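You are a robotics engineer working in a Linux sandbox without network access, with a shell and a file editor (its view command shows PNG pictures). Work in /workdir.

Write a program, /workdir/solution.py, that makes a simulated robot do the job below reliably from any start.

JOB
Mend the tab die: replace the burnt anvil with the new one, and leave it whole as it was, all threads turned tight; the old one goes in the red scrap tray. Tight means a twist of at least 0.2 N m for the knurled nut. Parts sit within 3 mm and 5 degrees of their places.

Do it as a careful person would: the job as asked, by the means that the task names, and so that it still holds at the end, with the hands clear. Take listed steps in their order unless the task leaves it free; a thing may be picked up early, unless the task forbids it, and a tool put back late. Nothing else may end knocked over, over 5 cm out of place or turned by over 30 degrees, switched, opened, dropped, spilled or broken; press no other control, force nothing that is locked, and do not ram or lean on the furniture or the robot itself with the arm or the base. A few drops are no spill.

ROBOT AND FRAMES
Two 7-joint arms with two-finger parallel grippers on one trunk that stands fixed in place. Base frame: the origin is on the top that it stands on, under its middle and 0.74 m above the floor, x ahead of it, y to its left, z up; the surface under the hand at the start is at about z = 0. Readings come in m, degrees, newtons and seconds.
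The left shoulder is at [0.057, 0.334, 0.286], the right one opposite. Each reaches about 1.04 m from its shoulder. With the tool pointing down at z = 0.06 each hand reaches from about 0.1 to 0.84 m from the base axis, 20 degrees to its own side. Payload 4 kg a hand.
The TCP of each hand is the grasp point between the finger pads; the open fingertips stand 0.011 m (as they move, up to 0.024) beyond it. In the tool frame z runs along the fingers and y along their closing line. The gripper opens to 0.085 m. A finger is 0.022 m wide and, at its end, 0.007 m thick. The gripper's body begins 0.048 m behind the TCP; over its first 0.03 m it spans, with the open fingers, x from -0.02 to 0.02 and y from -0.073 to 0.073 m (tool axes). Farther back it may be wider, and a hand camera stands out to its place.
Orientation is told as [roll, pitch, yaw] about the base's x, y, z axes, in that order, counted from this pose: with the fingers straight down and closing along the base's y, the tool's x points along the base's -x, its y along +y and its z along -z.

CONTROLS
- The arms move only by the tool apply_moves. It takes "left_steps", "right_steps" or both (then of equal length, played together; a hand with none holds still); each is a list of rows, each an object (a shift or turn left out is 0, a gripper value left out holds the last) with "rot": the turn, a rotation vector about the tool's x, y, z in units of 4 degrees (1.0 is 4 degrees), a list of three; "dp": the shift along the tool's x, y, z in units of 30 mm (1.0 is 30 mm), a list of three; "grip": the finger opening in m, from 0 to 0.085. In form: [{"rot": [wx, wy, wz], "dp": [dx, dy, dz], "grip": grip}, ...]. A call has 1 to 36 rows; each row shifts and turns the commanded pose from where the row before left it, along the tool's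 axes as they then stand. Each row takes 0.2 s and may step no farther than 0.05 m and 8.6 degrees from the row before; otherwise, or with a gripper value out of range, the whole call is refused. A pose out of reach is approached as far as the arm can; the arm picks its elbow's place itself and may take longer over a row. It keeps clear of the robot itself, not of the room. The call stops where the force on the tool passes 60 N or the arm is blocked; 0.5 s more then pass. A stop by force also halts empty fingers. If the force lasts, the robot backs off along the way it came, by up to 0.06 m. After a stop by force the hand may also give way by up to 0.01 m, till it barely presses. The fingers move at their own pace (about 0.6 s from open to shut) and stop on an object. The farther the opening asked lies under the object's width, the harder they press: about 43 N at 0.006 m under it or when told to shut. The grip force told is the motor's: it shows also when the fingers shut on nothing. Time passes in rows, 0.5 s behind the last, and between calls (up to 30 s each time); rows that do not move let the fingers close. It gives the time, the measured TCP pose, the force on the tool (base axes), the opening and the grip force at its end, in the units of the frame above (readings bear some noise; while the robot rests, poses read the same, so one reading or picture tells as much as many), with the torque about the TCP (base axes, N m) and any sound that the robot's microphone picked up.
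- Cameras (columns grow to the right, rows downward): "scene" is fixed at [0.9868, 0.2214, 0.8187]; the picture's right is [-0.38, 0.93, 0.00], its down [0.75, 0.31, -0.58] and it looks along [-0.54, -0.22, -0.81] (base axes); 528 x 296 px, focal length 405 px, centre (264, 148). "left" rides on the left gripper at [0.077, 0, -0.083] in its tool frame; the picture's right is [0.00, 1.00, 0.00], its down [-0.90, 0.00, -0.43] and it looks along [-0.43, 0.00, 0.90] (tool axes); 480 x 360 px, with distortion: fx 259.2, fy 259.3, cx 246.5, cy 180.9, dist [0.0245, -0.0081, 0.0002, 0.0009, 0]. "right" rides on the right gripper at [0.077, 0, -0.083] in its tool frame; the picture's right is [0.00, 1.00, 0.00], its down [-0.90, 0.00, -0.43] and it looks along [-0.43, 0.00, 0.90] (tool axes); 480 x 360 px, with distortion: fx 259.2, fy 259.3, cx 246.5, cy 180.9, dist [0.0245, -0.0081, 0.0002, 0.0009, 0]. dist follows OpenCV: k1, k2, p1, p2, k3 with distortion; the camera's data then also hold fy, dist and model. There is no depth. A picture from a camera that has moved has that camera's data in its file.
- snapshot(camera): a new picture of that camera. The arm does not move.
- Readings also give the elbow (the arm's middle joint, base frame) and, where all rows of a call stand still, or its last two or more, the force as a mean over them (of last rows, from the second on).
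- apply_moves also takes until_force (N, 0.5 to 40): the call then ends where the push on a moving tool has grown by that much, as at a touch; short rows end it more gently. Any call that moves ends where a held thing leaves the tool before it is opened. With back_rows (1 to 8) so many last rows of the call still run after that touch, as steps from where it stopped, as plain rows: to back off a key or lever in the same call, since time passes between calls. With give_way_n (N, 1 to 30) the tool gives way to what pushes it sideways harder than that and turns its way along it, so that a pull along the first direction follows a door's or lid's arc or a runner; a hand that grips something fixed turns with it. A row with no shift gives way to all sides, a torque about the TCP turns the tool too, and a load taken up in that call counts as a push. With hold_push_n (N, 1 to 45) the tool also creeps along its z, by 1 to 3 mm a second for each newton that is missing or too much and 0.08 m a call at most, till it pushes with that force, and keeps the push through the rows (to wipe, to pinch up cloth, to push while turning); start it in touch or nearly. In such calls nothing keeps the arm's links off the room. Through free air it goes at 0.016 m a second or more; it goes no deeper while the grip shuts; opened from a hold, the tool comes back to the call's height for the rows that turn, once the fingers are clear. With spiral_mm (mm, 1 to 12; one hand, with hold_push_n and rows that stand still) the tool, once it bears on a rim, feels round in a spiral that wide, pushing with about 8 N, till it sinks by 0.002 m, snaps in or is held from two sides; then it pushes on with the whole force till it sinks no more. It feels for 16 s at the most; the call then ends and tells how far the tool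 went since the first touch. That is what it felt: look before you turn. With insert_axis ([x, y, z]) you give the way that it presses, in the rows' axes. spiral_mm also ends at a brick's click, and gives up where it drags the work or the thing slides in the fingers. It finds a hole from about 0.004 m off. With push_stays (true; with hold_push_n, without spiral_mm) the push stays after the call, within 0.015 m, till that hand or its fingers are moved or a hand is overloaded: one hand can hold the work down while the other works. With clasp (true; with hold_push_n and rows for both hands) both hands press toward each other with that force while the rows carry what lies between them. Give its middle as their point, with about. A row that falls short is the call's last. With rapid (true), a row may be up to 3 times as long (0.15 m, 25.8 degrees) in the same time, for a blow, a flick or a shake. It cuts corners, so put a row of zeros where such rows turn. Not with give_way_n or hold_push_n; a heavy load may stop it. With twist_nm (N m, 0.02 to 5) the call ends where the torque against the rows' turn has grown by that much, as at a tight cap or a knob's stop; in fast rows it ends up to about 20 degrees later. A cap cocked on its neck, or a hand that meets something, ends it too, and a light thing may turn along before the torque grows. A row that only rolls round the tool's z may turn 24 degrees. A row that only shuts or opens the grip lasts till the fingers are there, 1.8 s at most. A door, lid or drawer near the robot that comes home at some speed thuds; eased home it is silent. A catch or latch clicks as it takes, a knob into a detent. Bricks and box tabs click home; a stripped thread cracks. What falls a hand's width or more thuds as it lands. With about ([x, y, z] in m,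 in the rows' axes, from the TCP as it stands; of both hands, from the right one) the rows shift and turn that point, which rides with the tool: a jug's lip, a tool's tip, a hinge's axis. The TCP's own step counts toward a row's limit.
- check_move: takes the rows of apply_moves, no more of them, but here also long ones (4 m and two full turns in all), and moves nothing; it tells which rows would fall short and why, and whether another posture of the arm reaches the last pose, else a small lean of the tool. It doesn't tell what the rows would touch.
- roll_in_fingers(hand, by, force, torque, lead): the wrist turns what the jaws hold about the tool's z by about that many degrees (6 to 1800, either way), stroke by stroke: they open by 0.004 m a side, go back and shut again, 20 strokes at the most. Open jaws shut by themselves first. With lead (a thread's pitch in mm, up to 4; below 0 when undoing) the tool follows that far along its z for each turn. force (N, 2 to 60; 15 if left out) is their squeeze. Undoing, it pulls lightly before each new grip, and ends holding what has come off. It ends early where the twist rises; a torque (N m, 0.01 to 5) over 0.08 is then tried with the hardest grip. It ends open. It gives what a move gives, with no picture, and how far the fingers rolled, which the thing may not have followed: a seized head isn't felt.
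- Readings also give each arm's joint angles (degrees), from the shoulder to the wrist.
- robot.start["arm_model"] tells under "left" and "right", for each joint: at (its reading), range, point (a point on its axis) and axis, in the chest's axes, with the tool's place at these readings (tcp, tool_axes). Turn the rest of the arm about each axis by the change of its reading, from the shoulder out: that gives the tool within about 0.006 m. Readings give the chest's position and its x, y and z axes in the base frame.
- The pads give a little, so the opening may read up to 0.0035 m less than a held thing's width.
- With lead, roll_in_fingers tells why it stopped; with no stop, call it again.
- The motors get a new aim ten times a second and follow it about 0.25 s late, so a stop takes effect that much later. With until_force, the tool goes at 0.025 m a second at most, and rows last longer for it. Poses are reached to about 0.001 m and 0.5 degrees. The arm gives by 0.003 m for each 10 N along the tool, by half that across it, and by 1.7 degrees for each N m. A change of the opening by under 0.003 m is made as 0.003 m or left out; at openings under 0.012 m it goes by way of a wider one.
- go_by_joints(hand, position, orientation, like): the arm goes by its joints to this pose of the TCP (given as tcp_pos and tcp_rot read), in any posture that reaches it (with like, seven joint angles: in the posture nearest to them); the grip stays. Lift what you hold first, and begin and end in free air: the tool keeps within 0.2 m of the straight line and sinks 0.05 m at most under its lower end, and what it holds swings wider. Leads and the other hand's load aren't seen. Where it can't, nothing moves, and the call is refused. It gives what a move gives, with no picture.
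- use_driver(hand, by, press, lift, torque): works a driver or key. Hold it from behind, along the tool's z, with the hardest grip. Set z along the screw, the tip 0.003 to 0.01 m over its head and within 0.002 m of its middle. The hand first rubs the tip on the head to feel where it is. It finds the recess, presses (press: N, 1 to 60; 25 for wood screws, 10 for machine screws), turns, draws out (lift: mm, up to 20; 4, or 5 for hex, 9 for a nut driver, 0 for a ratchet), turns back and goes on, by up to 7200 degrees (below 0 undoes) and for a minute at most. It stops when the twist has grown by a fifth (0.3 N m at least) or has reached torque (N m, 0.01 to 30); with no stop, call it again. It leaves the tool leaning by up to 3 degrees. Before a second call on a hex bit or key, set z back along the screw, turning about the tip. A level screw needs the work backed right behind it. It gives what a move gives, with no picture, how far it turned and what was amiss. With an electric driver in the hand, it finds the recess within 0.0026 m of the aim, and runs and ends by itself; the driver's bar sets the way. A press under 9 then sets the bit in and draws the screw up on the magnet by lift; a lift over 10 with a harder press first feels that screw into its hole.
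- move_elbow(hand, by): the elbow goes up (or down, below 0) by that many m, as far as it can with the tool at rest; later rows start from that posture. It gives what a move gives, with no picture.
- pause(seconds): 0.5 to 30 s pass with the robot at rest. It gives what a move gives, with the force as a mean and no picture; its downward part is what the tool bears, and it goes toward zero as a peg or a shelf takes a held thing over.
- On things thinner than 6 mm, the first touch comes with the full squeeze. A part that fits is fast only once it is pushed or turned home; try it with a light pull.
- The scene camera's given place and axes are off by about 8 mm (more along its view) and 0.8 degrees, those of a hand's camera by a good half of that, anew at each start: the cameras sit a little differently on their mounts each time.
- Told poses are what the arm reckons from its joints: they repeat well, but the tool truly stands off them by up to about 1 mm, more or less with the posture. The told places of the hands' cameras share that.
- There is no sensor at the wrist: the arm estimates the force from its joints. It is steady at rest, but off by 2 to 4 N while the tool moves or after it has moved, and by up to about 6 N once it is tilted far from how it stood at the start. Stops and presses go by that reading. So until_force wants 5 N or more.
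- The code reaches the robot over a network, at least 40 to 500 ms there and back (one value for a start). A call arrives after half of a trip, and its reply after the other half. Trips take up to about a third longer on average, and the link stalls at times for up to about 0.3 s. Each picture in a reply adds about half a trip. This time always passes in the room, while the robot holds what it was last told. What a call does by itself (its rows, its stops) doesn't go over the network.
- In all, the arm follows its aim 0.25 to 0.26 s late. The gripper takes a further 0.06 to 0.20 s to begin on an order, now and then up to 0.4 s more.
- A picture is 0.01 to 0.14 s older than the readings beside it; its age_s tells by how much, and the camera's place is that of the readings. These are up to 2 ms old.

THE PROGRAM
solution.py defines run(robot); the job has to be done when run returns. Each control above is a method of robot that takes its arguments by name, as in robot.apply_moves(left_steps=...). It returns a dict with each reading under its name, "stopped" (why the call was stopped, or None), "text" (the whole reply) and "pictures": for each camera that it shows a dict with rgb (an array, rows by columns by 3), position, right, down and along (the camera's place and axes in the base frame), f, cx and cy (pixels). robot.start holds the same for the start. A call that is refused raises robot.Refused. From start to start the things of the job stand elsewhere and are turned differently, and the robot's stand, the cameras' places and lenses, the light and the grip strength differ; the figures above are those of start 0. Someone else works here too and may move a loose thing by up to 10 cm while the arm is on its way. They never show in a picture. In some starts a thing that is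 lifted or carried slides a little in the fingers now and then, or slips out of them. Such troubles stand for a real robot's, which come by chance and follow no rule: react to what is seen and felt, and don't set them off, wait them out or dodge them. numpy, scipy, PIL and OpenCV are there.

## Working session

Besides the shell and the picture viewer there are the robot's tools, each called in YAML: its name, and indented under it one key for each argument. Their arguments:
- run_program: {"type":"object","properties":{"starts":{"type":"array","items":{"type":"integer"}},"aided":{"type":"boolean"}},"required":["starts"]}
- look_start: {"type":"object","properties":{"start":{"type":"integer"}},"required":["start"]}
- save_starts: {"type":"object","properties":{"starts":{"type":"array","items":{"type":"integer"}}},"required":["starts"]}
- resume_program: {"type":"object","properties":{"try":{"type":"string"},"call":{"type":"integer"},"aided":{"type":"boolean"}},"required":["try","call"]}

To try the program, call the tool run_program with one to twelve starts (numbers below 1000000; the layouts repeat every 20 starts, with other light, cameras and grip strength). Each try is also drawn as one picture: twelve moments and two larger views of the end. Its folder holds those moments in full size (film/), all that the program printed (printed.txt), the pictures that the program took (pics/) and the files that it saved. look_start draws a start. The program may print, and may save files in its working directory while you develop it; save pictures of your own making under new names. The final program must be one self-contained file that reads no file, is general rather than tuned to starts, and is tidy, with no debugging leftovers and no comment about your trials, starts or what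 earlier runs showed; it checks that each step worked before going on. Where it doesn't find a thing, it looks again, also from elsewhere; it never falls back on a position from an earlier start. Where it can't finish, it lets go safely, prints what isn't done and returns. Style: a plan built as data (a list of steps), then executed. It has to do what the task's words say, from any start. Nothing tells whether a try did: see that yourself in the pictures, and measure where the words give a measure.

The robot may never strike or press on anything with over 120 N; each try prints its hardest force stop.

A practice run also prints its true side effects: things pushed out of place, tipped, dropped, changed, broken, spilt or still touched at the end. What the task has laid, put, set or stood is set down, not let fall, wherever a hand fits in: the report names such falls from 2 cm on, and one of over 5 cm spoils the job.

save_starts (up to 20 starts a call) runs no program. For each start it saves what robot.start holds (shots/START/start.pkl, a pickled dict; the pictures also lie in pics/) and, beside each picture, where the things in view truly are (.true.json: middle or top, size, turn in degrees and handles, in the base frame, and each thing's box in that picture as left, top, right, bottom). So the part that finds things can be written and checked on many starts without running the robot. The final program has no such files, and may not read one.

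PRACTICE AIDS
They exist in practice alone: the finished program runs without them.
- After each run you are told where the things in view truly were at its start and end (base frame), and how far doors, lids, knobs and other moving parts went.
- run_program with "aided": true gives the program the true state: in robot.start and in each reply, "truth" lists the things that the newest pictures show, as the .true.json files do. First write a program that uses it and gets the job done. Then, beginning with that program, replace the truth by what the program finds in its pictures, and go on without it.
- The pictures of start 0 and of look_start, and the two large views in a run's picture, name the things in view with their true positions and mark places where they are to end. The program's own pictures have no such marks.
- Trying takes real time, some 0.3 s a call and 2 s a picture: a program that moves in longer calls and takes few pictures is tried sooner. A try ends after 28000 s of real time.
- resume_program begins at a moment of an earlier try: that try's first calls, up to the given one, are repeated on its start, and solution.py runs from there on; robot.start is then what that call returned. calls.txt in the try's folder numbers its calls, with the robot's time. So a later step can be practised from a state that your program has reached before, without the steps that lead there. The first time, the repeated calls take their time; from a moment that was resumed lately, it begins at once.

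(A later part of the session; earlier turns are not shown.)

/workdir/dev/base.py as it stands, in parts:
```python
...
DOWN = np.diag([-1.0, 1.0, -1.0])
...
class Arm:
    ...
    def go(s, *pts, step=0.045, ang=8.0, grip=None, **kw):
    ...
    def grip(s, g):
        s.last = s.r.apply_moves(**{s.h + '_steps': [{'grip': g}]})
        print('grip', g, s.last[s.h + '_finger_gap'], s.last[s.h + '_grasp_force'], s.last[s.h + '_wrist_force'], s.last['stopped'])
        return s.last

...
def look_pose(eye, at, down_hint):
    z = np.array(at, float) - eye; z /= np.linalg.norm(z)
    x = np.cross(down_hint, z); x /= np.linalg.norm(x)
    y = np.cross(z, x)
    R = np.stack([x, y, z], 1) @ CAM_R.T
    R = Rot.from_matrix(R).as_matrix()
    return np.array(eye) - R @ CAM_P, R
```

View /workdir/v/a.png

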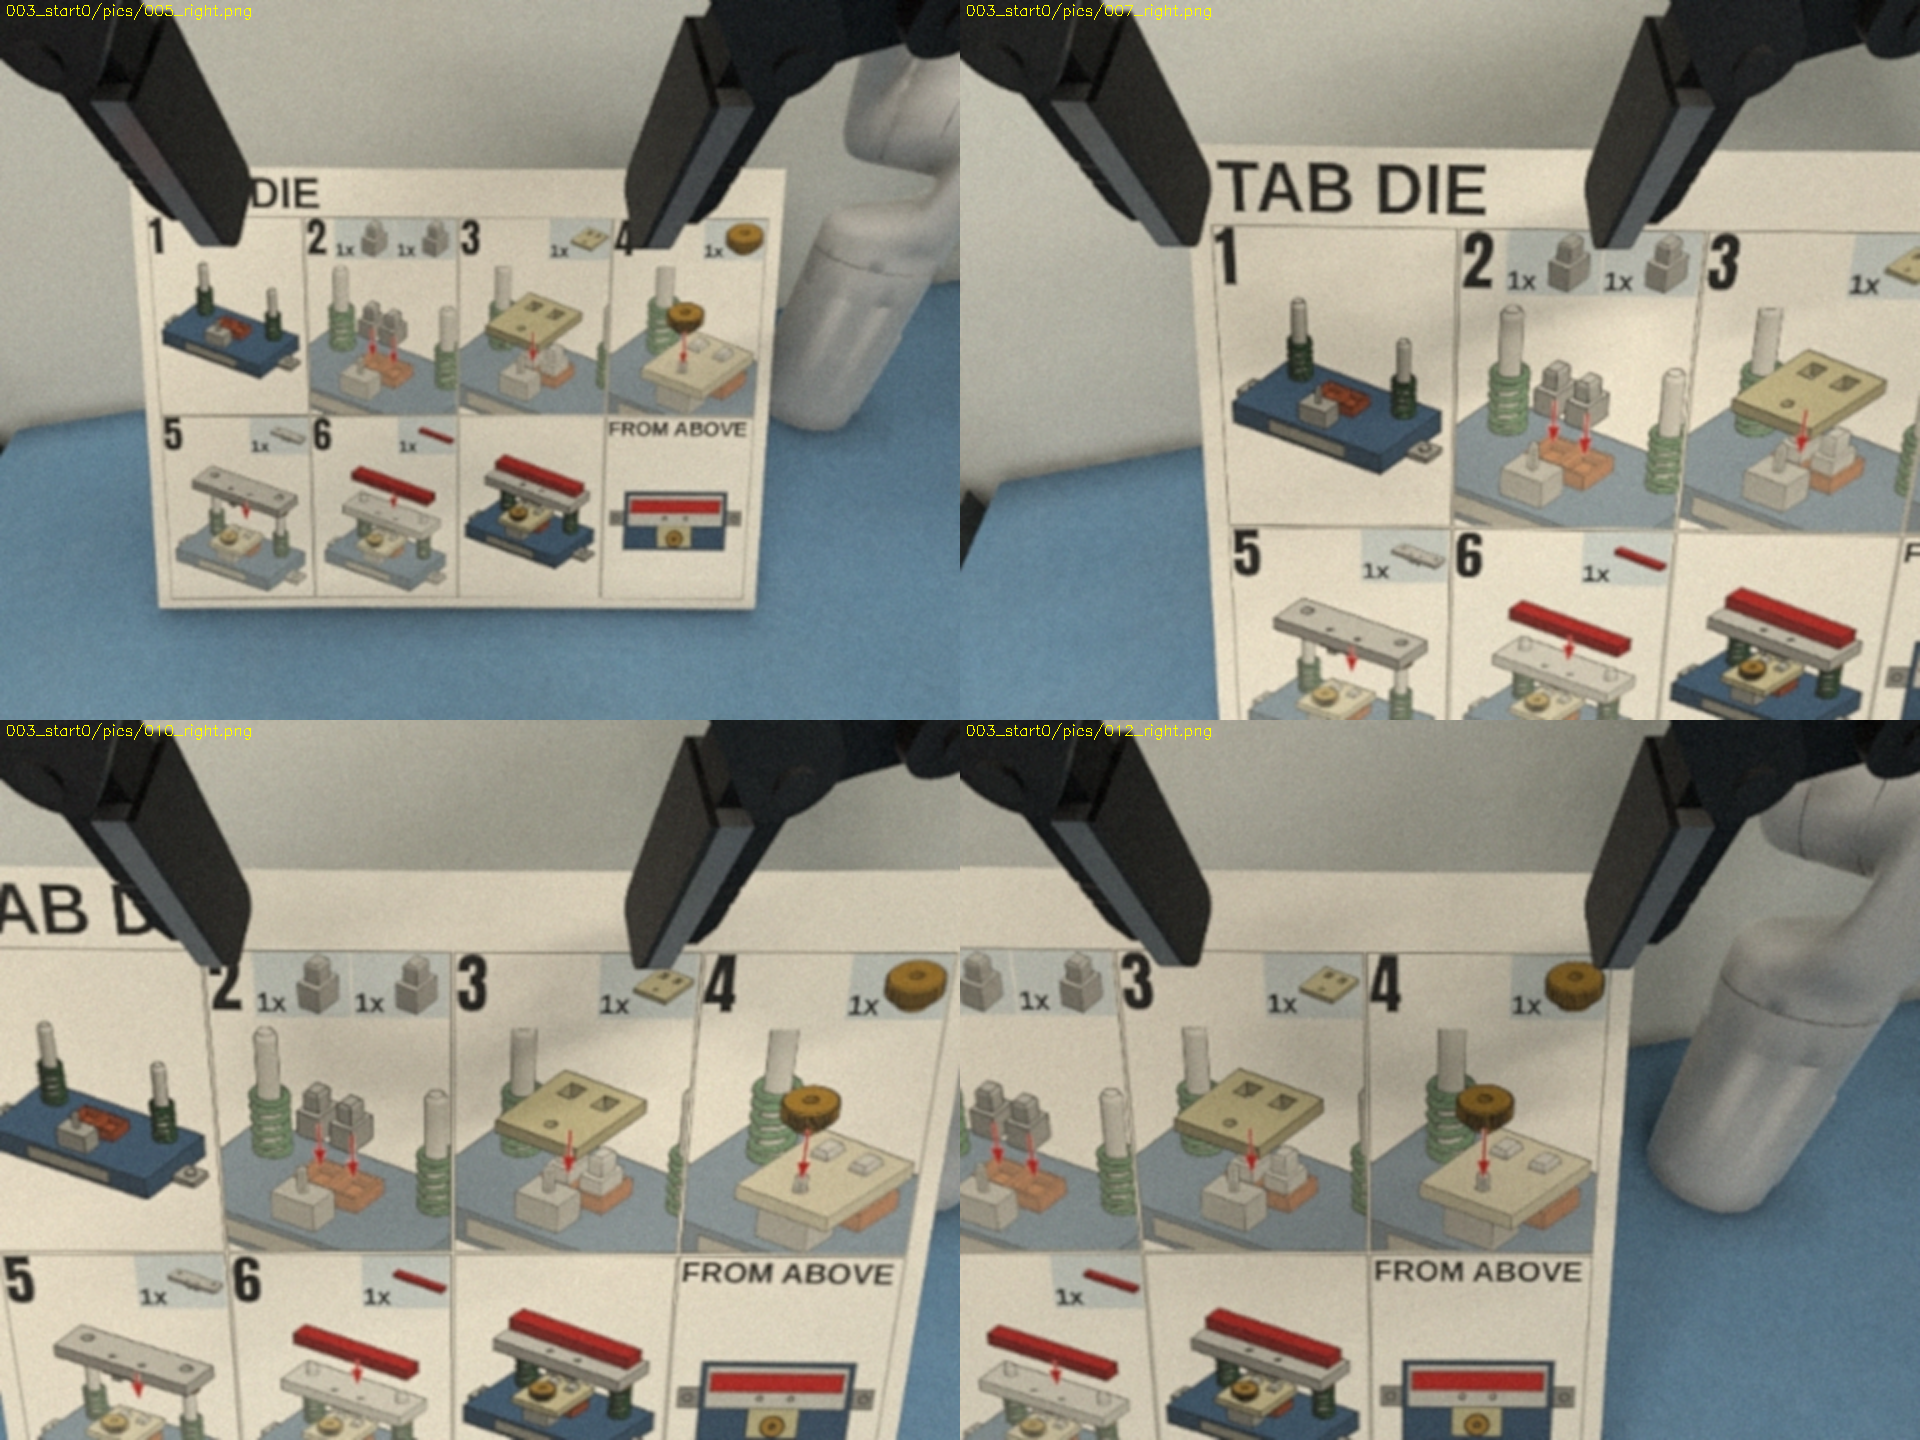

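View /workdir/v/b.png

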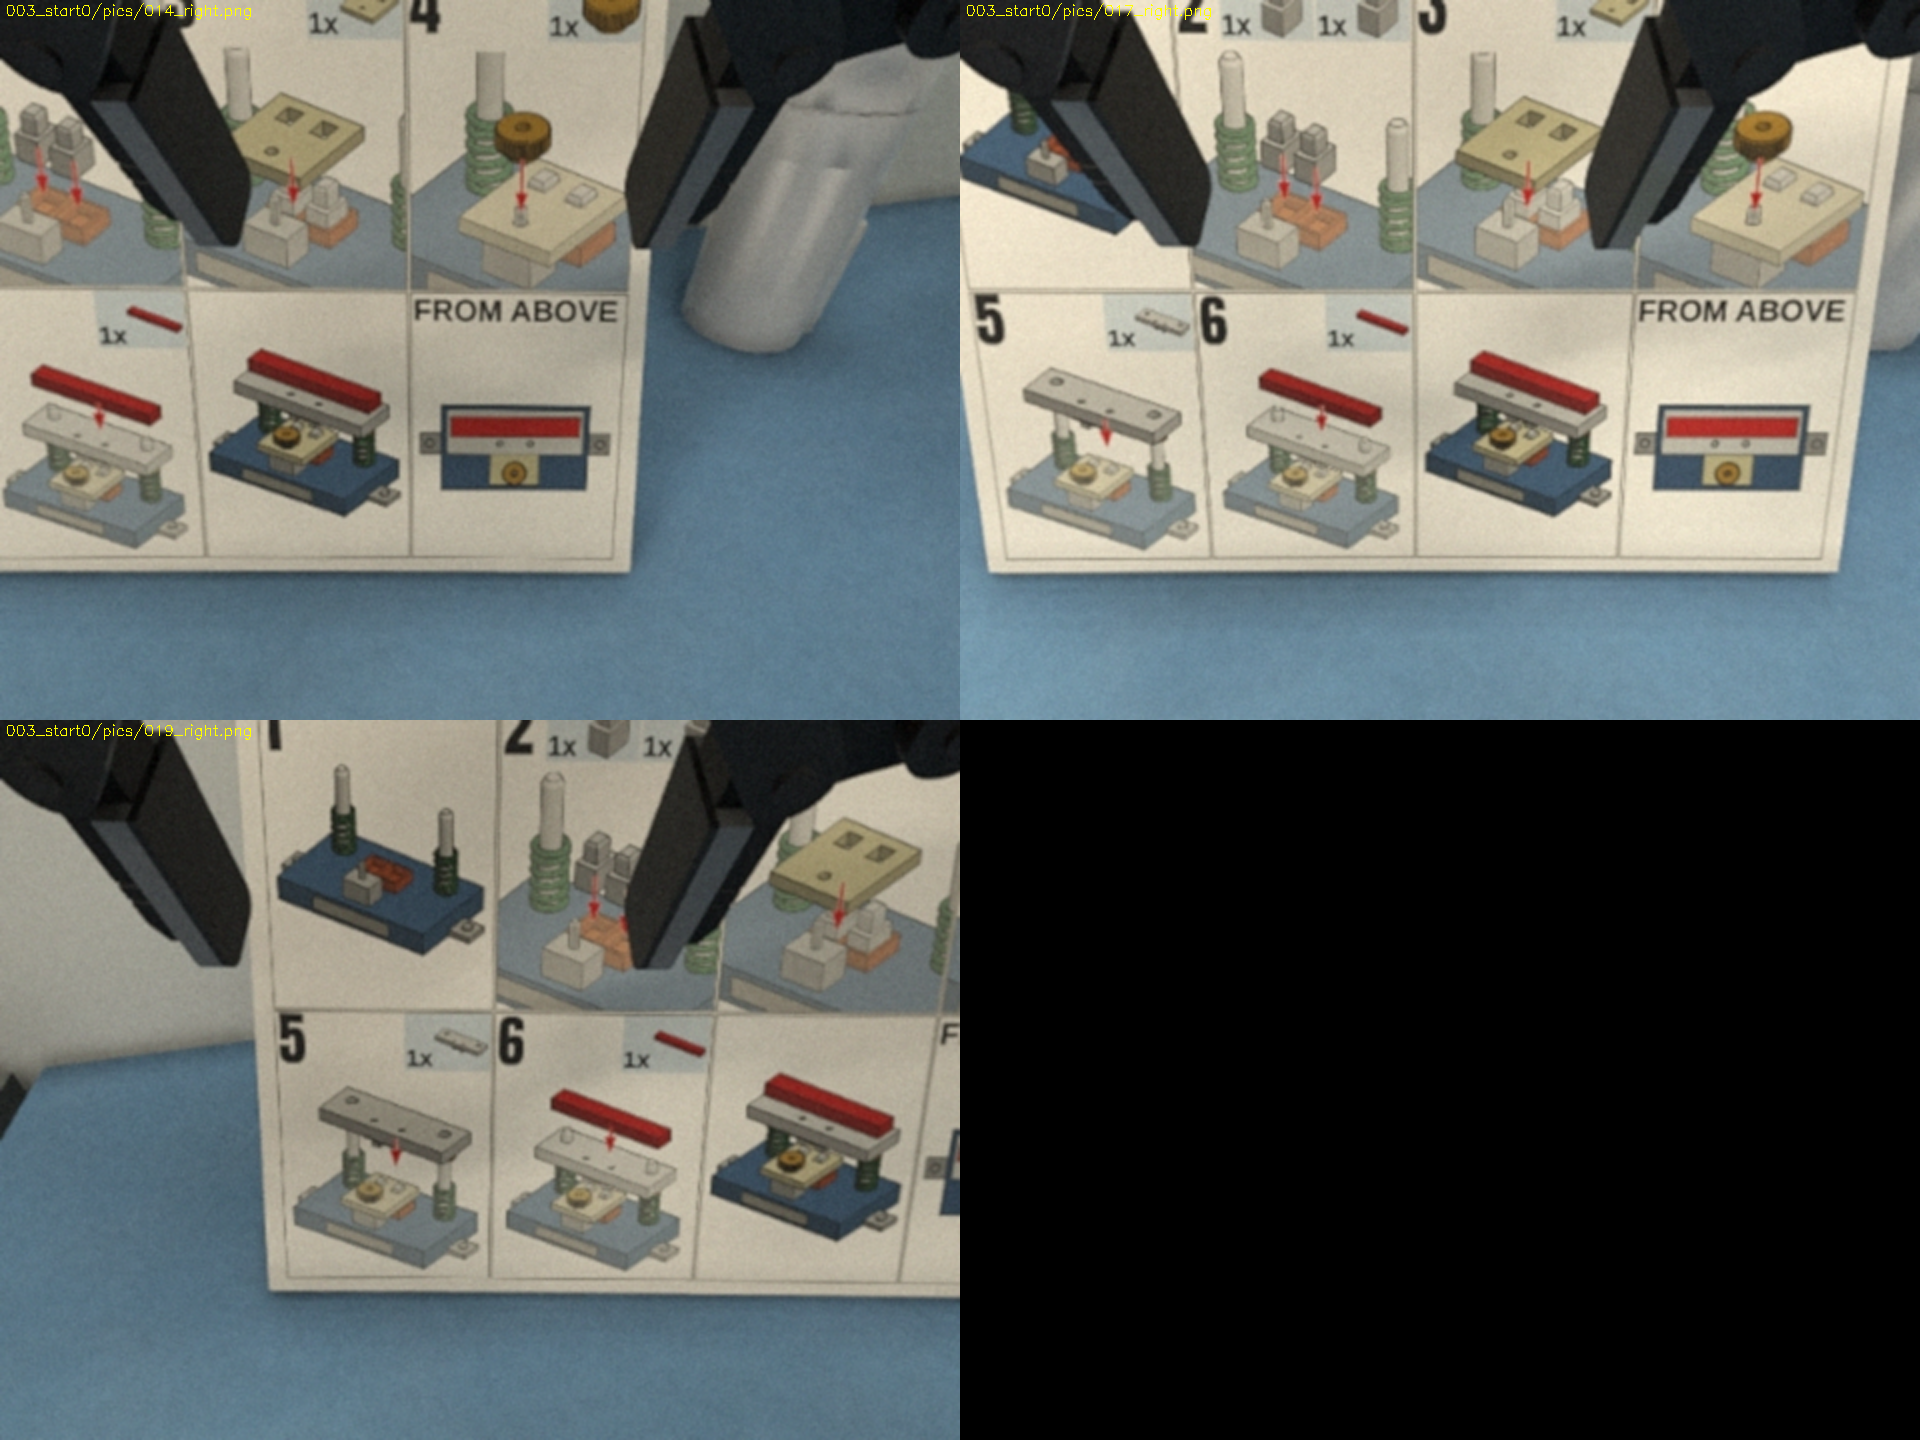

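```bash
cd /workdir; cat dev/base.py > solution.py; cat >> solution.py <<'EOF'

def run(robot):
    L = Arm(robot, 'left'); Rr = Arm(robot, 'right')
    Rr.go(([0.3, -0.35, 0.45], None))
    c = np.array([0.5, 0.025, 0.05])
    log = []
    def view(az, el, dist, at=c):
        d = np.array([np.cos(np.radians(az)) * np.cos(np.radians(el)), np.sin(np.radians(az)) * np.cos(np.radians(el)), -np.sin(np.radians(el))])
        hint = np.array([np.cos(np.radians(az)), np.sin(np.radians(az)), 0]) * np.sin(np.radians(el)) + np.array([0, 0, np.cos(np.radians(el))])
        p, R = look_pose(at - d * dist, at, hint)
        L.go((p, R))
        r = robot.snapshot(camera='left')
        log.append((dict(L.last), r))
    view(0, 65, 0.25)
    view(0, 90, 0.2)
    view(0, 40, 0.22)
    view(45, 65, 0.22)
    view(90, 65, 0.22)
    view(90, 90, 0.2)
    view(135, 65, 0.22)
    view(180, 65, 0.22)
    view(225, 65, 0.22)
    view(270, 65, 0.2)
    view(270, 35, 0.2)
    view(270, 15, 0.2, c + [0, 0, 0.03])
    view(270, 65, 0.25)
    pickle.dump(log, open('log.pkl', 'wb'))
EOF
```

```text
(no output)
```

run_program:
  starts: [0]
  aided: true

```text
start 0: the program ran to its end; ended at 33 s after 27 calls; force stops 0; side effects: none; picture: runs/004_start0/film.png
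truly, at the start (base frame, m): anvil middle [0.511, 0.025, 0.038], turned -180.0 degrees; new anvil middle [0.423, -0.079, 0.014], turned -96.0 degrees; keeper plate middle [0.5, 0.041, 0.044], turned -180.0 degrees; upper die shoe middle [0.5, 0.013, 0.073], turned -180.0 degrees; knurled nut middle [0.5, 0.058, 0.055], turned -180.0 degrees; stop bar middle [0.5, 0.007, 0.096], turned 180.0 degrees; burnt anvil middle [0.489, 0.025, 0.038], turned -180.0 degrees; red scrap tray top [0.715, -0.03, 0.004], turned -177.0 degrees; die leaflet middle [0.441, -0.297, 0.133], turned 165.0 degrees; anvil holder middle [0.35, -0.065, 0.005], turned 180.0 degrees; scrap tray middle [0.715, -0.03, 0.015], turned -177.0 degrees
truly, at the end (base frame, m): anvil middle [0.511, 0.025, 0.038], turned -180.0 degrees; new anvil middle [0.423, -0.079, 0.014], turned -96.0 degrees; keeper plate middle [0.5, 0.041, 0.044], turned -180.0 degrees; upper die shoe middle [0.5, 0.013, 0.073], turned -180.0 degrees; knurled nut middle [0.5, 0.058, 0.055], turned -180.0 degrees; stop bar middle [0.5, 0.007, 0.096], turned 180.0 degrees; burnt anvil middle [0.489, 0.025, 0.038], turned -180.0 degrees; red scrap tray top [0.715, -0.03, 0.004], turned -177.0 degrees; anvil holder middle [0.35, -0.065, 0.005], turned 180.0 degrees; scrap tray middle [0.715, -0.03, 0.015], turned -177.0 degrees; die leaflet middle [0.441, -0.297, 0.133], turned 165.0 degrees
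go right [ 0.3  -0.35  0.45] err [ 32.   19.7 -23.6] ang 1.00 F [-0.4, 1.6, 1.9] gap 0.0851 stopped in row 7 (right hand): the arm was blocked (upper arm on something outside); the commanded pose is now the measured one [] [-98.5, 13.8, -115.9, 88.9, 13.4, 96.7, 163.5]
go left [0.4707 0.025  0.193 ] err [-0.4  0.2  0.9] ang 0.29 F [-2.2, -0.5, -0.3] gap 0.0851 None [] [5.4, 46.7, -60.4, 81.2, 40.7, 75.6, 112.0]
go left [0.5339 0.025  0.142 ] err [-0.9  0.  -0.7] ang 0.48 F [-2.6, 1.1, 2.0] gap 0.0851 None [] [13.1, 70.4, -57.1, 38.3, 33.9, 105.0, 133.8]
go left [0.436  0.025  0.1479] err [ 1.3 -0.9 -0.9] ang 0.30 F [-1.7, 3.9, -0.8] gap 0.0851 None [] [20.4, 34.0, -44.1, 110.9, 64.6, 49.3, 76.1]
go left [0.4882 0.0132 0.1658] err [-0.3  0.1 -0.2] ang 0.50 F [-0.7, 0.7, -1.7] gap 0.0851 None [] [12.1, 45.4, -45.3, 79.0, 32.0, 69.1, 74.7]
go left [0.5    0.0084 0.1658] err [ 0.4  0.  -0.5] ang 0.25 F [-1.5, 1.0, 0.0] gap 0.0851 None [] [17.9, 42.9, -33.4, 77.3, 23.9, 66.2, 36.4]
go left [0.5    0.0589 0.142 ] err [-0.1 -0.1  0.7] ang 0.41 F [-0.8, 2.6, 1.2] gap 0.0851 None [] [-12.3, 43.4, -48.6, 98.6, 13.3, 38.7, 56.6]
go left [0.5118 0.0132 0.1658] err [ 0.1 -0.3  0.3] ang 0.11 F [-0.7, 0.6, -1.7] gap 0.0851 None [] [24.3, 41.0, -19.4, 75.8, 13.9, 65.0, -0.2]
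go left [0.5166 0.025  0.1658] err [ 0.5  1.3 -0.2] ang 0.23 F [-1.6, 1.3, 0.3] gap 0.0851 None [] [28.2, 39.4, -9.5, 76.9, 6.8, 63.7, -38.4]
go left [0.5118 0.0368 0.1658] err [-0.5 -1.4 -1. ] ang 0.44 F [-0.6, -0.1, -0.8] gap 0.0851 None [] [34.8, 37.8, 2.5, 79.5, -1.1, 62.5, -77.6]
go left [0.5    0.0332 0.1477] err [-0.5  1.   0.8] ang 0.32 F [-1.6, 2.6, -1.0] gap 0.0851 None [] [42.2, 38.5, 14.0, 82.3, -9.5, 60.9, -116.2]
go left [0.5    0.0809 0.1305] err [ 0.1 -1.1  0. ] ang 0.35 F [-2.2, 1.2, 1.6] gap 0.0851 None [] [3.0, 35.7, -13.9, 102.7, -33.2, 39.8, -78.2]
go left [0.5    0.1051 0.1365] err [0.2 0.9 0.2] ang 0.43 F [-1.8, 0.2, 1.7] gap 0.0851 None [] [-20.5, 45.0, -28.4, 106.7, -48.0, 42.6, -51.4]
go left [0.5    0.0543 0.193 ] err [ 0.4 -0.5 -0.2] ang 0.23 F [-1.6, 1.6, 0.8] gap 0.0851 None [] [37.8, 34.2, 9.4, 80.8, -5.4, 65.8, -118.0]
```

```bash
cd /workdir; cat > dev/crop.py <<'EOF'
import sys, cv2, numpy as np, os
# usage: crop.py out cols scale x0 y0 x1 y1 files...   (crop in original px, shown rotated by 180)
out, cols, sc = sys.argv[1], int(sys.argv[2]), float(sys.argv[3]); x0,y0,x1,y1=map(int,sys.argv[4:8])
ims=[]
for f in sys.argv[8:]:
    im=cv2.imread(f)[y0:y1,x0:x1]
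    im=im[::-1,::-1].copy()
    im=cv2.resize(im,None,fx=sc,fy=sc,interpolation=cv2.INTER_CUBIC)
    cv2.putText(im,f.split('/')[-1],(5,15),0,0.5,(0,255,255),1)
    ims.append(im)
while len(ims)%cols: ims.append(ims[0]*0)
cv2.imwrite(out,np.vstack([np.hstack(ims[i:i+cols]) for i in range(0,len(ims),cols)]))
EOF
f=($(ls runs/004_start0/pics/*left.png)); python3 dev/crop.py v/a.png 3 1.9 100 60 400 300 ${f[1]} ${f[2]} ${f[3]} ${f[4]} ${f[5]} ${f[6]} ${f[10]} ${f[11]} ${f[12]}
```

```text
(no output)
```

View /workdir/v/a.png

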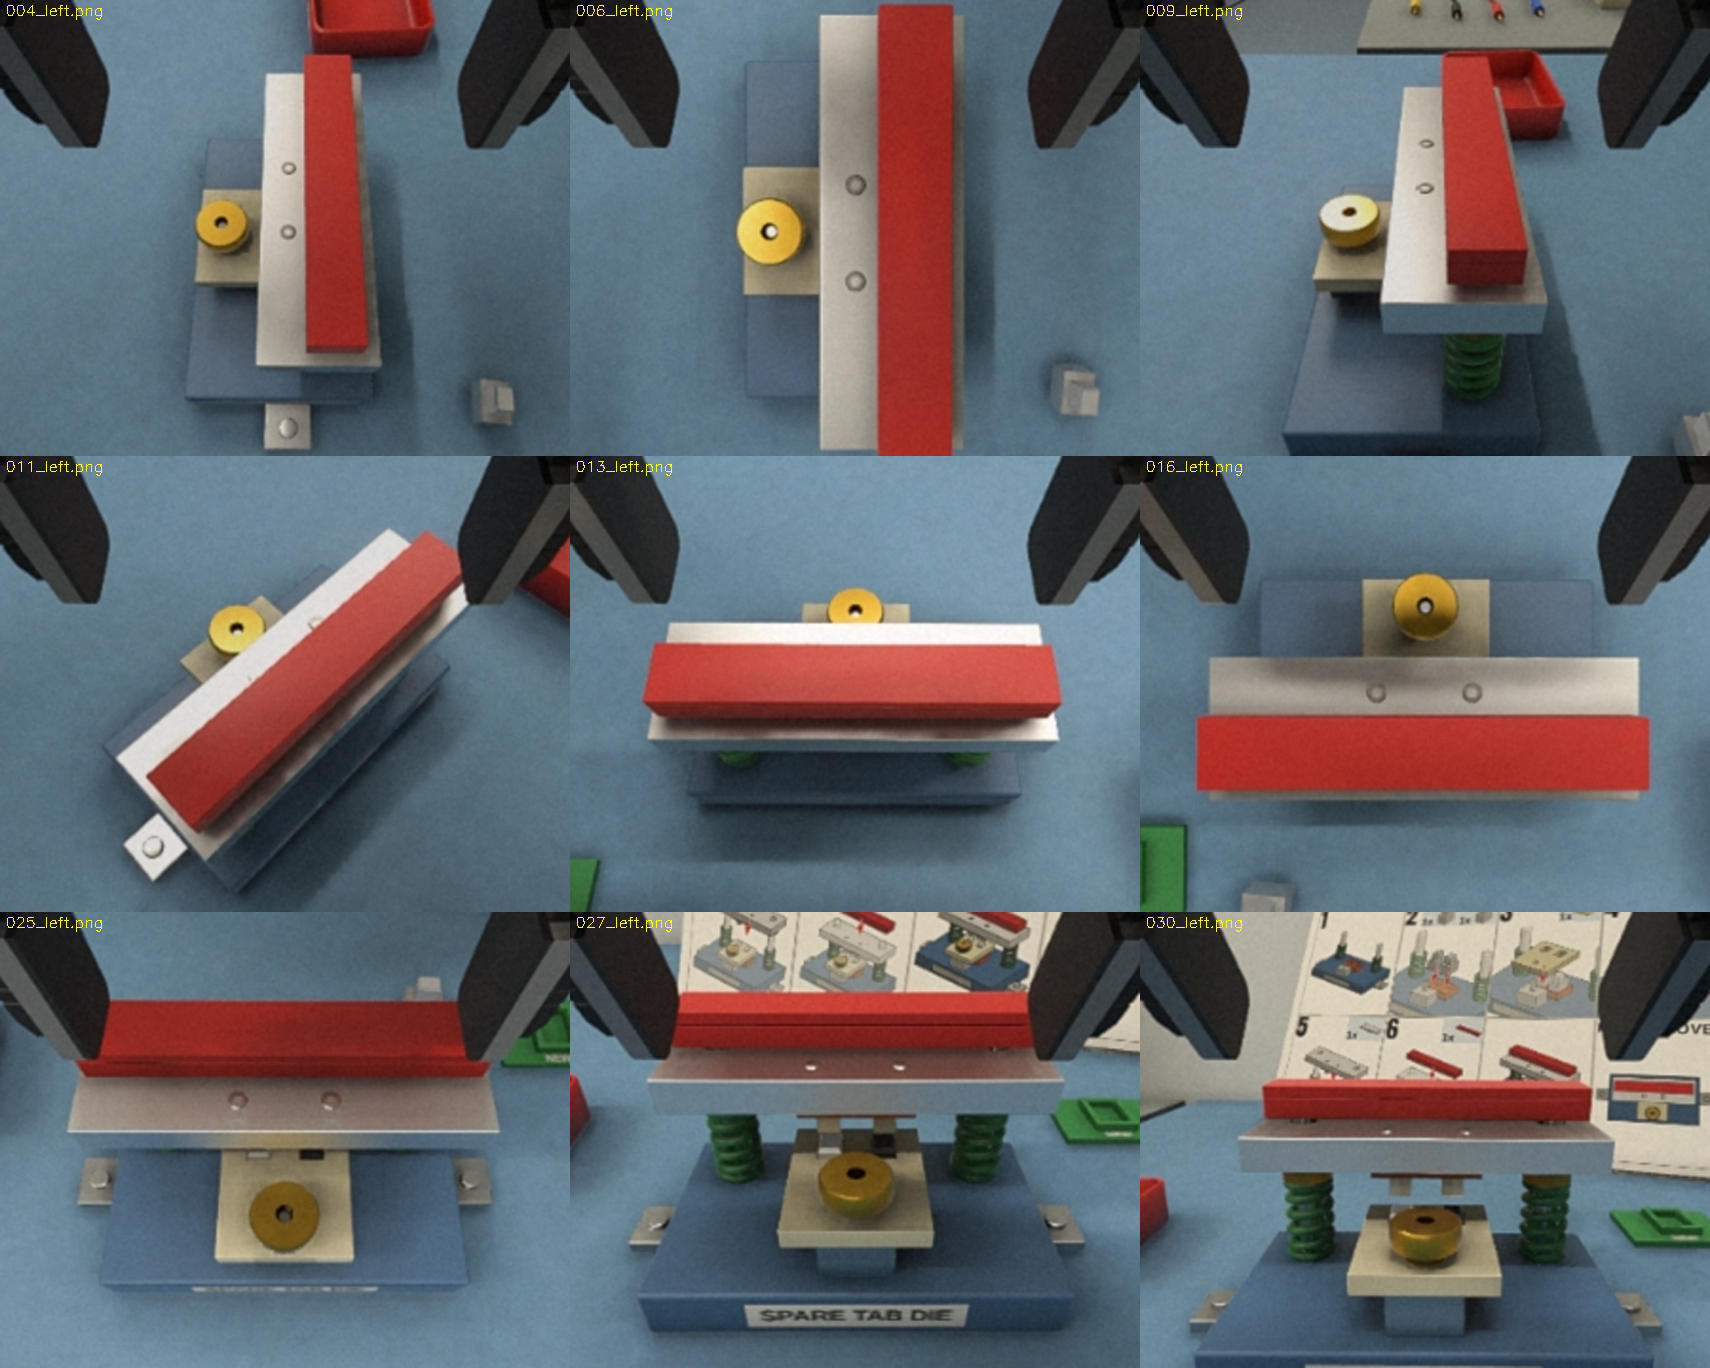

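```bash
cd /workdir; cat > dev/util.py <<'EOF'
import json, pickle, numpy as np, cv2
from scipy.spatial.transform import Rotation as Rot
def Rz(a): return Rot.from_euler('z', a, degrees=True).as_matrix()
def truth(i):
    T={}
    for c in ('scene','left','right'):
        for t in json.load(open(f'/workdir/shots/{i}/pics/000_{c}.true.json'))['things']: T[t['name']]=t
    return T
def die(i):
    t=truth(i)['knurled nut']; yaw=(t['yaw']+180)
    o=np.array(t['centre'])-Rz(yaw)@[0,0.033,0.055]
    return o,yaw
def start(i): return pickle.load(open(f'/workdir/shots/{i}/start.pkl','rb'))
def load(png):
    d=json.load(open(png[:-4]+'.json')); d={k:(np.array(v) if isinstance(v,list) else v) for k,v in d.items()}
    d['rgb']=cv2.imread(png)[:,:,::-1].copy(); return d
def proj(c,P):
    P=np.asarray(P,float); Q=(P-c['position'])@np.stack([c['right'],c['down'],c['along']],1)
    z=np.maximum(Q[...,2],1e-3); x=Q[...,0]/z; y=Q[...,1]/z
    if 'dist' in c:
        k1,k2,p1,p2,k3=c['dist']; r=np.minimum(x*x+y*y,4); s=1+k1*r+k2*r*r+k3*r**3
        x,y=x*s+2*p1*x*y+p2*(r+2*x*x),y*s+p1*(r+2*y*y)+2*p2*x*y
    return np.stack([c['cx']+c['f']*x,c['cy']+c.get('fy',c['f'])*y],-1)
def rect(c,o,R,xr,yr,z,res):
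    xs=np.arange(xr[0],xr[1],res); ys=np.arange(yr[1],yr[0],-res)
    X,Y=np.meshgrid(xs,ys); P=np.stack([X,Y,X*0+z],-1)@R.T+o
    uv=proj(c,P).astype(np.float32)
    return cv2.remap(c['rgb'][:,:,::-1],uv[...,0],uv[...,1],cv2.INTER_CUBIC)
EOF
python3 -c "
import sys; sys.path.insert(0,'dev')
from util import *
ims=[]
for i in (0,2,3,5,8,9,12,13,18):
    o,yaw=die(i); s=start(i); R=Rz(yaw)
    res=0.0028
    im=rect(s['pictures']['scene'],o,R,(-0.9,0.6),(-0.55,0.65),0,res)
    f=lambda p:(int((p[0]+0.9)/res),int((0.65-p[1])/res))
    for p in ([0,0,0],[0.06,0.33,0],[0.06,-0.33,0]): cv2.circle(im,f(R.T@(np.array(p)-o)),5,(0,255,255),2)
    for x in np.arange(-0.8,0.6,0.1):
        for y in np.arange(-0.5,0.65,0.1): cv2.circle(im,f((x,y)),1,(0,0,0),-1)
    cv2.circle(im,f((0,0)),3,(0,255,0),-1)
    cv2.putText(im,str(i),(5,20),0,0.7,(0,255,255),2); ims.append(im)
cv2.imwrite('v/a.png',np.vstack([np.hstack(ims[k:k+3]) for k in (0,3,6)]))
for i in range(20):
    o,yaw=die(i); R=Rz(yaw); T=truth(i)
    g=lambda n,k='centre': (np.round(R.T@(np.array(T[n][k])-o),3)[:2].tolist(), (T[n]['yaw']-yaw)%360) if n in T else None
    print(i,np.round(o,3),yaw,'base',np.round(R.T@-o,2)[:2],'anvil',g('new anvil'),T['new anvil']['tilt'],'tray',g('red scrap tray','top'),'holder',g('anvil holder'),'leaf',g('die leaflet'))
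"
```

```text
0 [0.5   0.025 0.   ] 0.0 base [-0.5  -0.02] anvil ([-0.077, -0.104], 264.0) 0 tray ([0.215, -0.055], 183.0) holder ([-0.15, -0.09], 180.0) leaf ([-0.059, -0.322], 165.0)
1 [0.5   0.075 0.   ] 0.0 base [-0.5  -0.08] anvil ([0.087, -0.072], 86.0) 0 tray ([0.215, -0.055], 183.0) holder ([-0.15, -0.09], 180.0) leaf ([0.092, -0.369], 179.0)
2 [0.442 0.336 0.   ] 45.0 base [-0.55  0.08] anvil ([0.108, 0.055], 200.0) 0 tray ([0.215, -0.055], 183.0) holder ([-0.15, -0.09], 180.0) leaf ([0.014, -0.338], 165.0)
3 [0.55  0.075 0.   ] 0.0 base [-0.55 -0.08] anvil ([-0.076, -0.192], 171.0) 0 tray ([0.215, -0.055], 183.0) holder ([-0.15, -0.09], 180.0) leaf ([-0.026, -0.351], 174.0)
4 [0.5   0.025 0.   ] 0.0 base [-0.5  -0.02] anvil ([-0.08, -0.117], 163.0) 90 tray ([0.215, -0.055], 183.0) holder ([-0.033, -0.153], 168.0) leaf ([0.01, -0.302], 179.0)
5 [0.6   0.075 0.   ] 0.0 base [-0.6  -0.08] anvil ([-0.165, -0.033], 188.0) 0 tray ([-0.025, -0.128], 161.0) holder ([-0.15, -0.09], 180.0) leaf ([-0.06, -0.327], 185.0)
6 [0.5   0.025 0.   ] 0.0 base [-0.5  -0.02] anvil ([0.003, -0.139], 77.0) 0 tray ([0.215, -0.055], 183.0) holder ([-0.15, -0.09], 180.0) leaf ([0.04, -0.324], 174.0)
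7 [0.6   0.075 0.   ] 0.0 base [-0.6  -0.08] anvil ([-0.063, 0.134], 354.0) 0 tray ([0.215, -0.055], 183.0) holder ([-0.15, -0.09], 180.0) leaf ([0.041, -0.286], 181.0)
8 [0.371 0.265 0.   ] 45.0 base [-0.45  0.08] anvil ([0.066, -0.07], 219.0) 0 tray ([0.215, -0.055], 183.0) holder ([-0.15, -0.09], 180.0) leaf ([-0.039, -0.337], 196.0)
9 [0.336 0.23  0.   ] 45.0 base [-0.4   0.08] anvil ([-0.012, -0.128], 100.0) 0 tray ([0.215, -0.055], 183.0) holder ([-0.151, -0.089], 180.0) leaf ([-0.076, -0.348], 172.0)
10 [0.6   0.025 0.   ] 0.0 base [-0.6  -0.02] anvil ([0.113, 0.036], 333.0) 90 tray ([0.215, -0.055], 183.0) holder ([-0.15, -0.09], 180.0) leaf ([-0.094, -0.296], 177.0)
11 [0.6   0.075 0.   ] 0.0 base [-0.6  -0.08] anvil ([-0.031, 0.159], 255.0) 0 tray ([0.215, -0.055], 183.0) holder ([-0.15, -0.09], 180.0) leaf ([-0.049, -0.308], 197.0)
12 [0.5   0.025 0.   ] 0.0 base [-0.5  -0.02] anvil ([-0.087, -0.076], 314.0) 0 tray ([0.037, -0.104], 190.0) holder ([-0.15, -0.09], 180.0) leaf ([-0.093, -0.292], 184.0)
13 [0.477 0.371 0.   ] 45.0 base [-0.6   0.08] anvil ([-0.018, -0.077], 321.0) 0 tray ([0.215, -0.055], 183.0) holder ([-0.15, -0.09], 180.0) leaf None
14 [0.55  0.025 0.   ] 0.0 base [-0.55 -0.02] anvil ([-0.12, 0.124], 266.0) 0 tray ([0.215, -0.055], 183.0) holder ([-0.15, -0.09], 180.0) leaf ([0.088, -0.236], 181.0)
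15 [0.6   0.025 0.   ] 0.0 base [-0.6  -0.02] anvil ([-0.027, -0.096], 350.0) 0 tray ([0.215, -0.055], 183.0) holder ([-0.15, -0.09], 180.0) leaf ([0.013, -0.35], 182.0)
16 [0.55  0.025 0.   ] 0.0 base [-0.55 -0.02] anvil ([-0.1, -0.171], 351.0) 0 tray ([0.215, -0.055], 183.0) holder ([-0.15, -0.09], 180.0) leaf ([0.048, -0.357], 187.0)
17 [0.5   0.025 0.   ] 0.0 base [-0.5  -0.02] anvil ([-0.072, -0.192], 203.0) 0 tray ([0.001, 0.109], 165.0) holder ([-0.15, -0.09], 180.0) leaf ([0.031, -0.372], 179.0)
18 [0.55  0.075 0.   ] 0.0 base [-0.55 -0.08] anvil ([0.048, -0.091], 39.0) 0 tray ([0.215, -0.055], 183.0) holder ([-0.15, -0.09], 180.0) leaf ([-0.102, -0.315], 177.0)
19 [0.6   0.025 0.   ] 0.0 base [-0.6  -0.02] anvil ([-0.136, -0.001], 222.0) 0 tray ([0.004, 0.126], 320.0) holder ([-0.15, -0.09], 180.0) leaf ([0.082, -0.291], 170.0)
```

View /workdir/v/a.png

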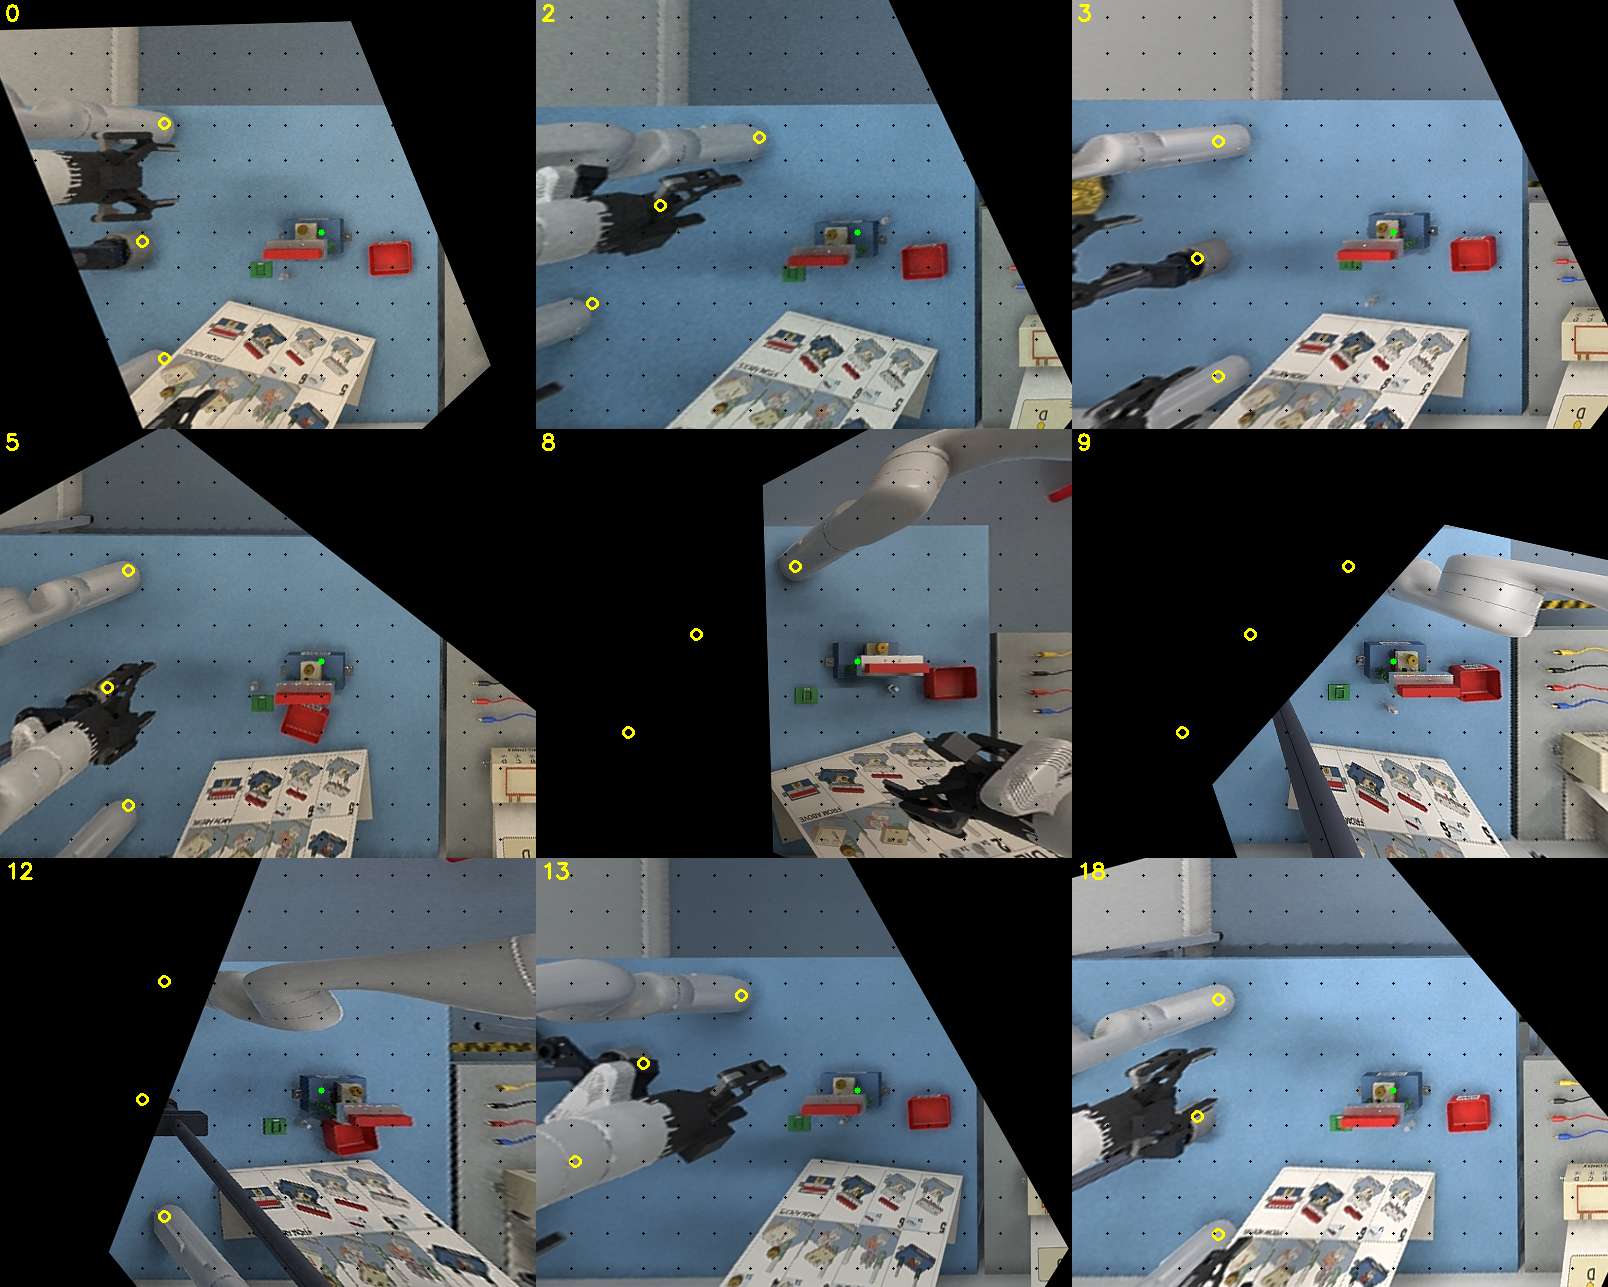

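```bash
cd /workdir; cat >> dev/base.py <<'EOF'

def show(r, *names):
    for t in r.get('truth', []):
        if t['name'] in names: print('   T', t['name'], t.get('centre'), t['yaw'], t.get('tilt'), t.get('foot_top_z'))
def extra(r):
    print('   >>', ' | '.join(l for l in r['text'].split('\n') if not l.startswith(('right', 'chest', 'left_elbow', 'left_joint'))))
def view(robot, L, at, az, el, dist):
    d = np.array([np.cos(np.radians(az)) * np.cos(np.radians(el)), np.sin(np.radians(az)) * np.cos(np.radians(el)), -np.sin(np.radians(el))])
    hint = np.array([np.cos(np.radians(az)), np.sin(np.radians(az)), 0]) * np.sin(np.radians(el)) + np.array([0, 0, np.cos(np.radians(el))])
    p, R = look_pose(np.array(at) - d * dist, at, hint)
    L.go((p, R))
    return robot.snapshot(camera='left')
EOF
cat dev/base.py > solution.py; cat >> solution.py <<'EOF'

def run(robot):
    L = Arm(robot, 'left')
    snap = lambda: robot.snapshot(camera='left')
    L.go(([0.5, 0.007, 0.16], DOWN), grip=0.04)
    L.go(([0.5, 0.007, 0.1125], DOWN), step=0.015)
    snap()
    L.grip(0.0); extra(L.last)
    show(snap(), 'stop bar')
    for z in (0.1145, 0.1165, 0.1185, 0.121, 0.124, 0.128, 0.135):
        L.go(([0.5, 0.007, z], DOWN)); extra(L.last)
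    L.go(([0.5, 0.007, 0.16], DOWN))
    show(snap(), 'stop bar', 'upper die shoe')
    L.go(([0.5, 0.28, 0.16], DOWN), ([0.5, 0.28, 0.04], DOWN))
    L.go(([0.5, 0.28, 0.015], DOWN), step=0.003, until_force=6); extra(L.last)
    show(snap(), 'stop bar')
    L.grip(0.04)
    L.go(([0.5, 0.28, 0.16], DOWN))
    show(snap(), 'stop bar')
    L.go(([0.5, 0.013, 0.16], DOWN), grip=0.065)
    snap()
    L.go(([0.5, 0.013, 0.094], DOWN), step=0.015)
    L.grip(0.0); extra(L.last)
    show(snap(), 'upper die shoe')
    for z in (0.097, 0.1, 0.11, 0.12, 0.13, 0.14):
        L.go(([0.5, 0.013, z], DOWN), step=0.005); extra(L.last)
    L.go(([0.5, 0.013, 0.17], DOWN))
    show(snap(), 'upper die shoe')
    L.go(([0.5, 0.18, 0.17], DOWN), ([0.5, 0.18, 0.05], DOWN))
    L.go(([0.5, 0.18, 0.025], DOWN), step=0.003, until_force=6); extra(L.last)
    show(snap(), 'upper die shoe')
    L.grip(0.065)
    L.go(([0.5, 0.18, 0.16], DOWN))
    show(snap(), 'upper die shoe')
    L.grip(0.085)
    show(view(robot, L, [0.5, 0.18, 0.01], 0, 30, 0.2), 'upper die shoe')
    L.go(([0.5, 0.1, 0.2], DOWN))
    c = [0.5, 0.03, 0.045]
    view(robot, L, c, 0, 65, 0.21)
    view(robot, L, c, 0, 35, 0.25)
    view(robot, L, c, 90, 65, 0.2)
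    view(robot, L, c, 90, 90, 0.2)
    view(robot, L, c, 90, 65, 0.2)
    L.go(([0.5, 0.058, 0.17], DOWN), grip=0.04)
    snap()
    L.go(([0.5, 0.058, 0.0745], DOWN), step=0.015)
    snap()
EOF
```

```text
(no output)
```

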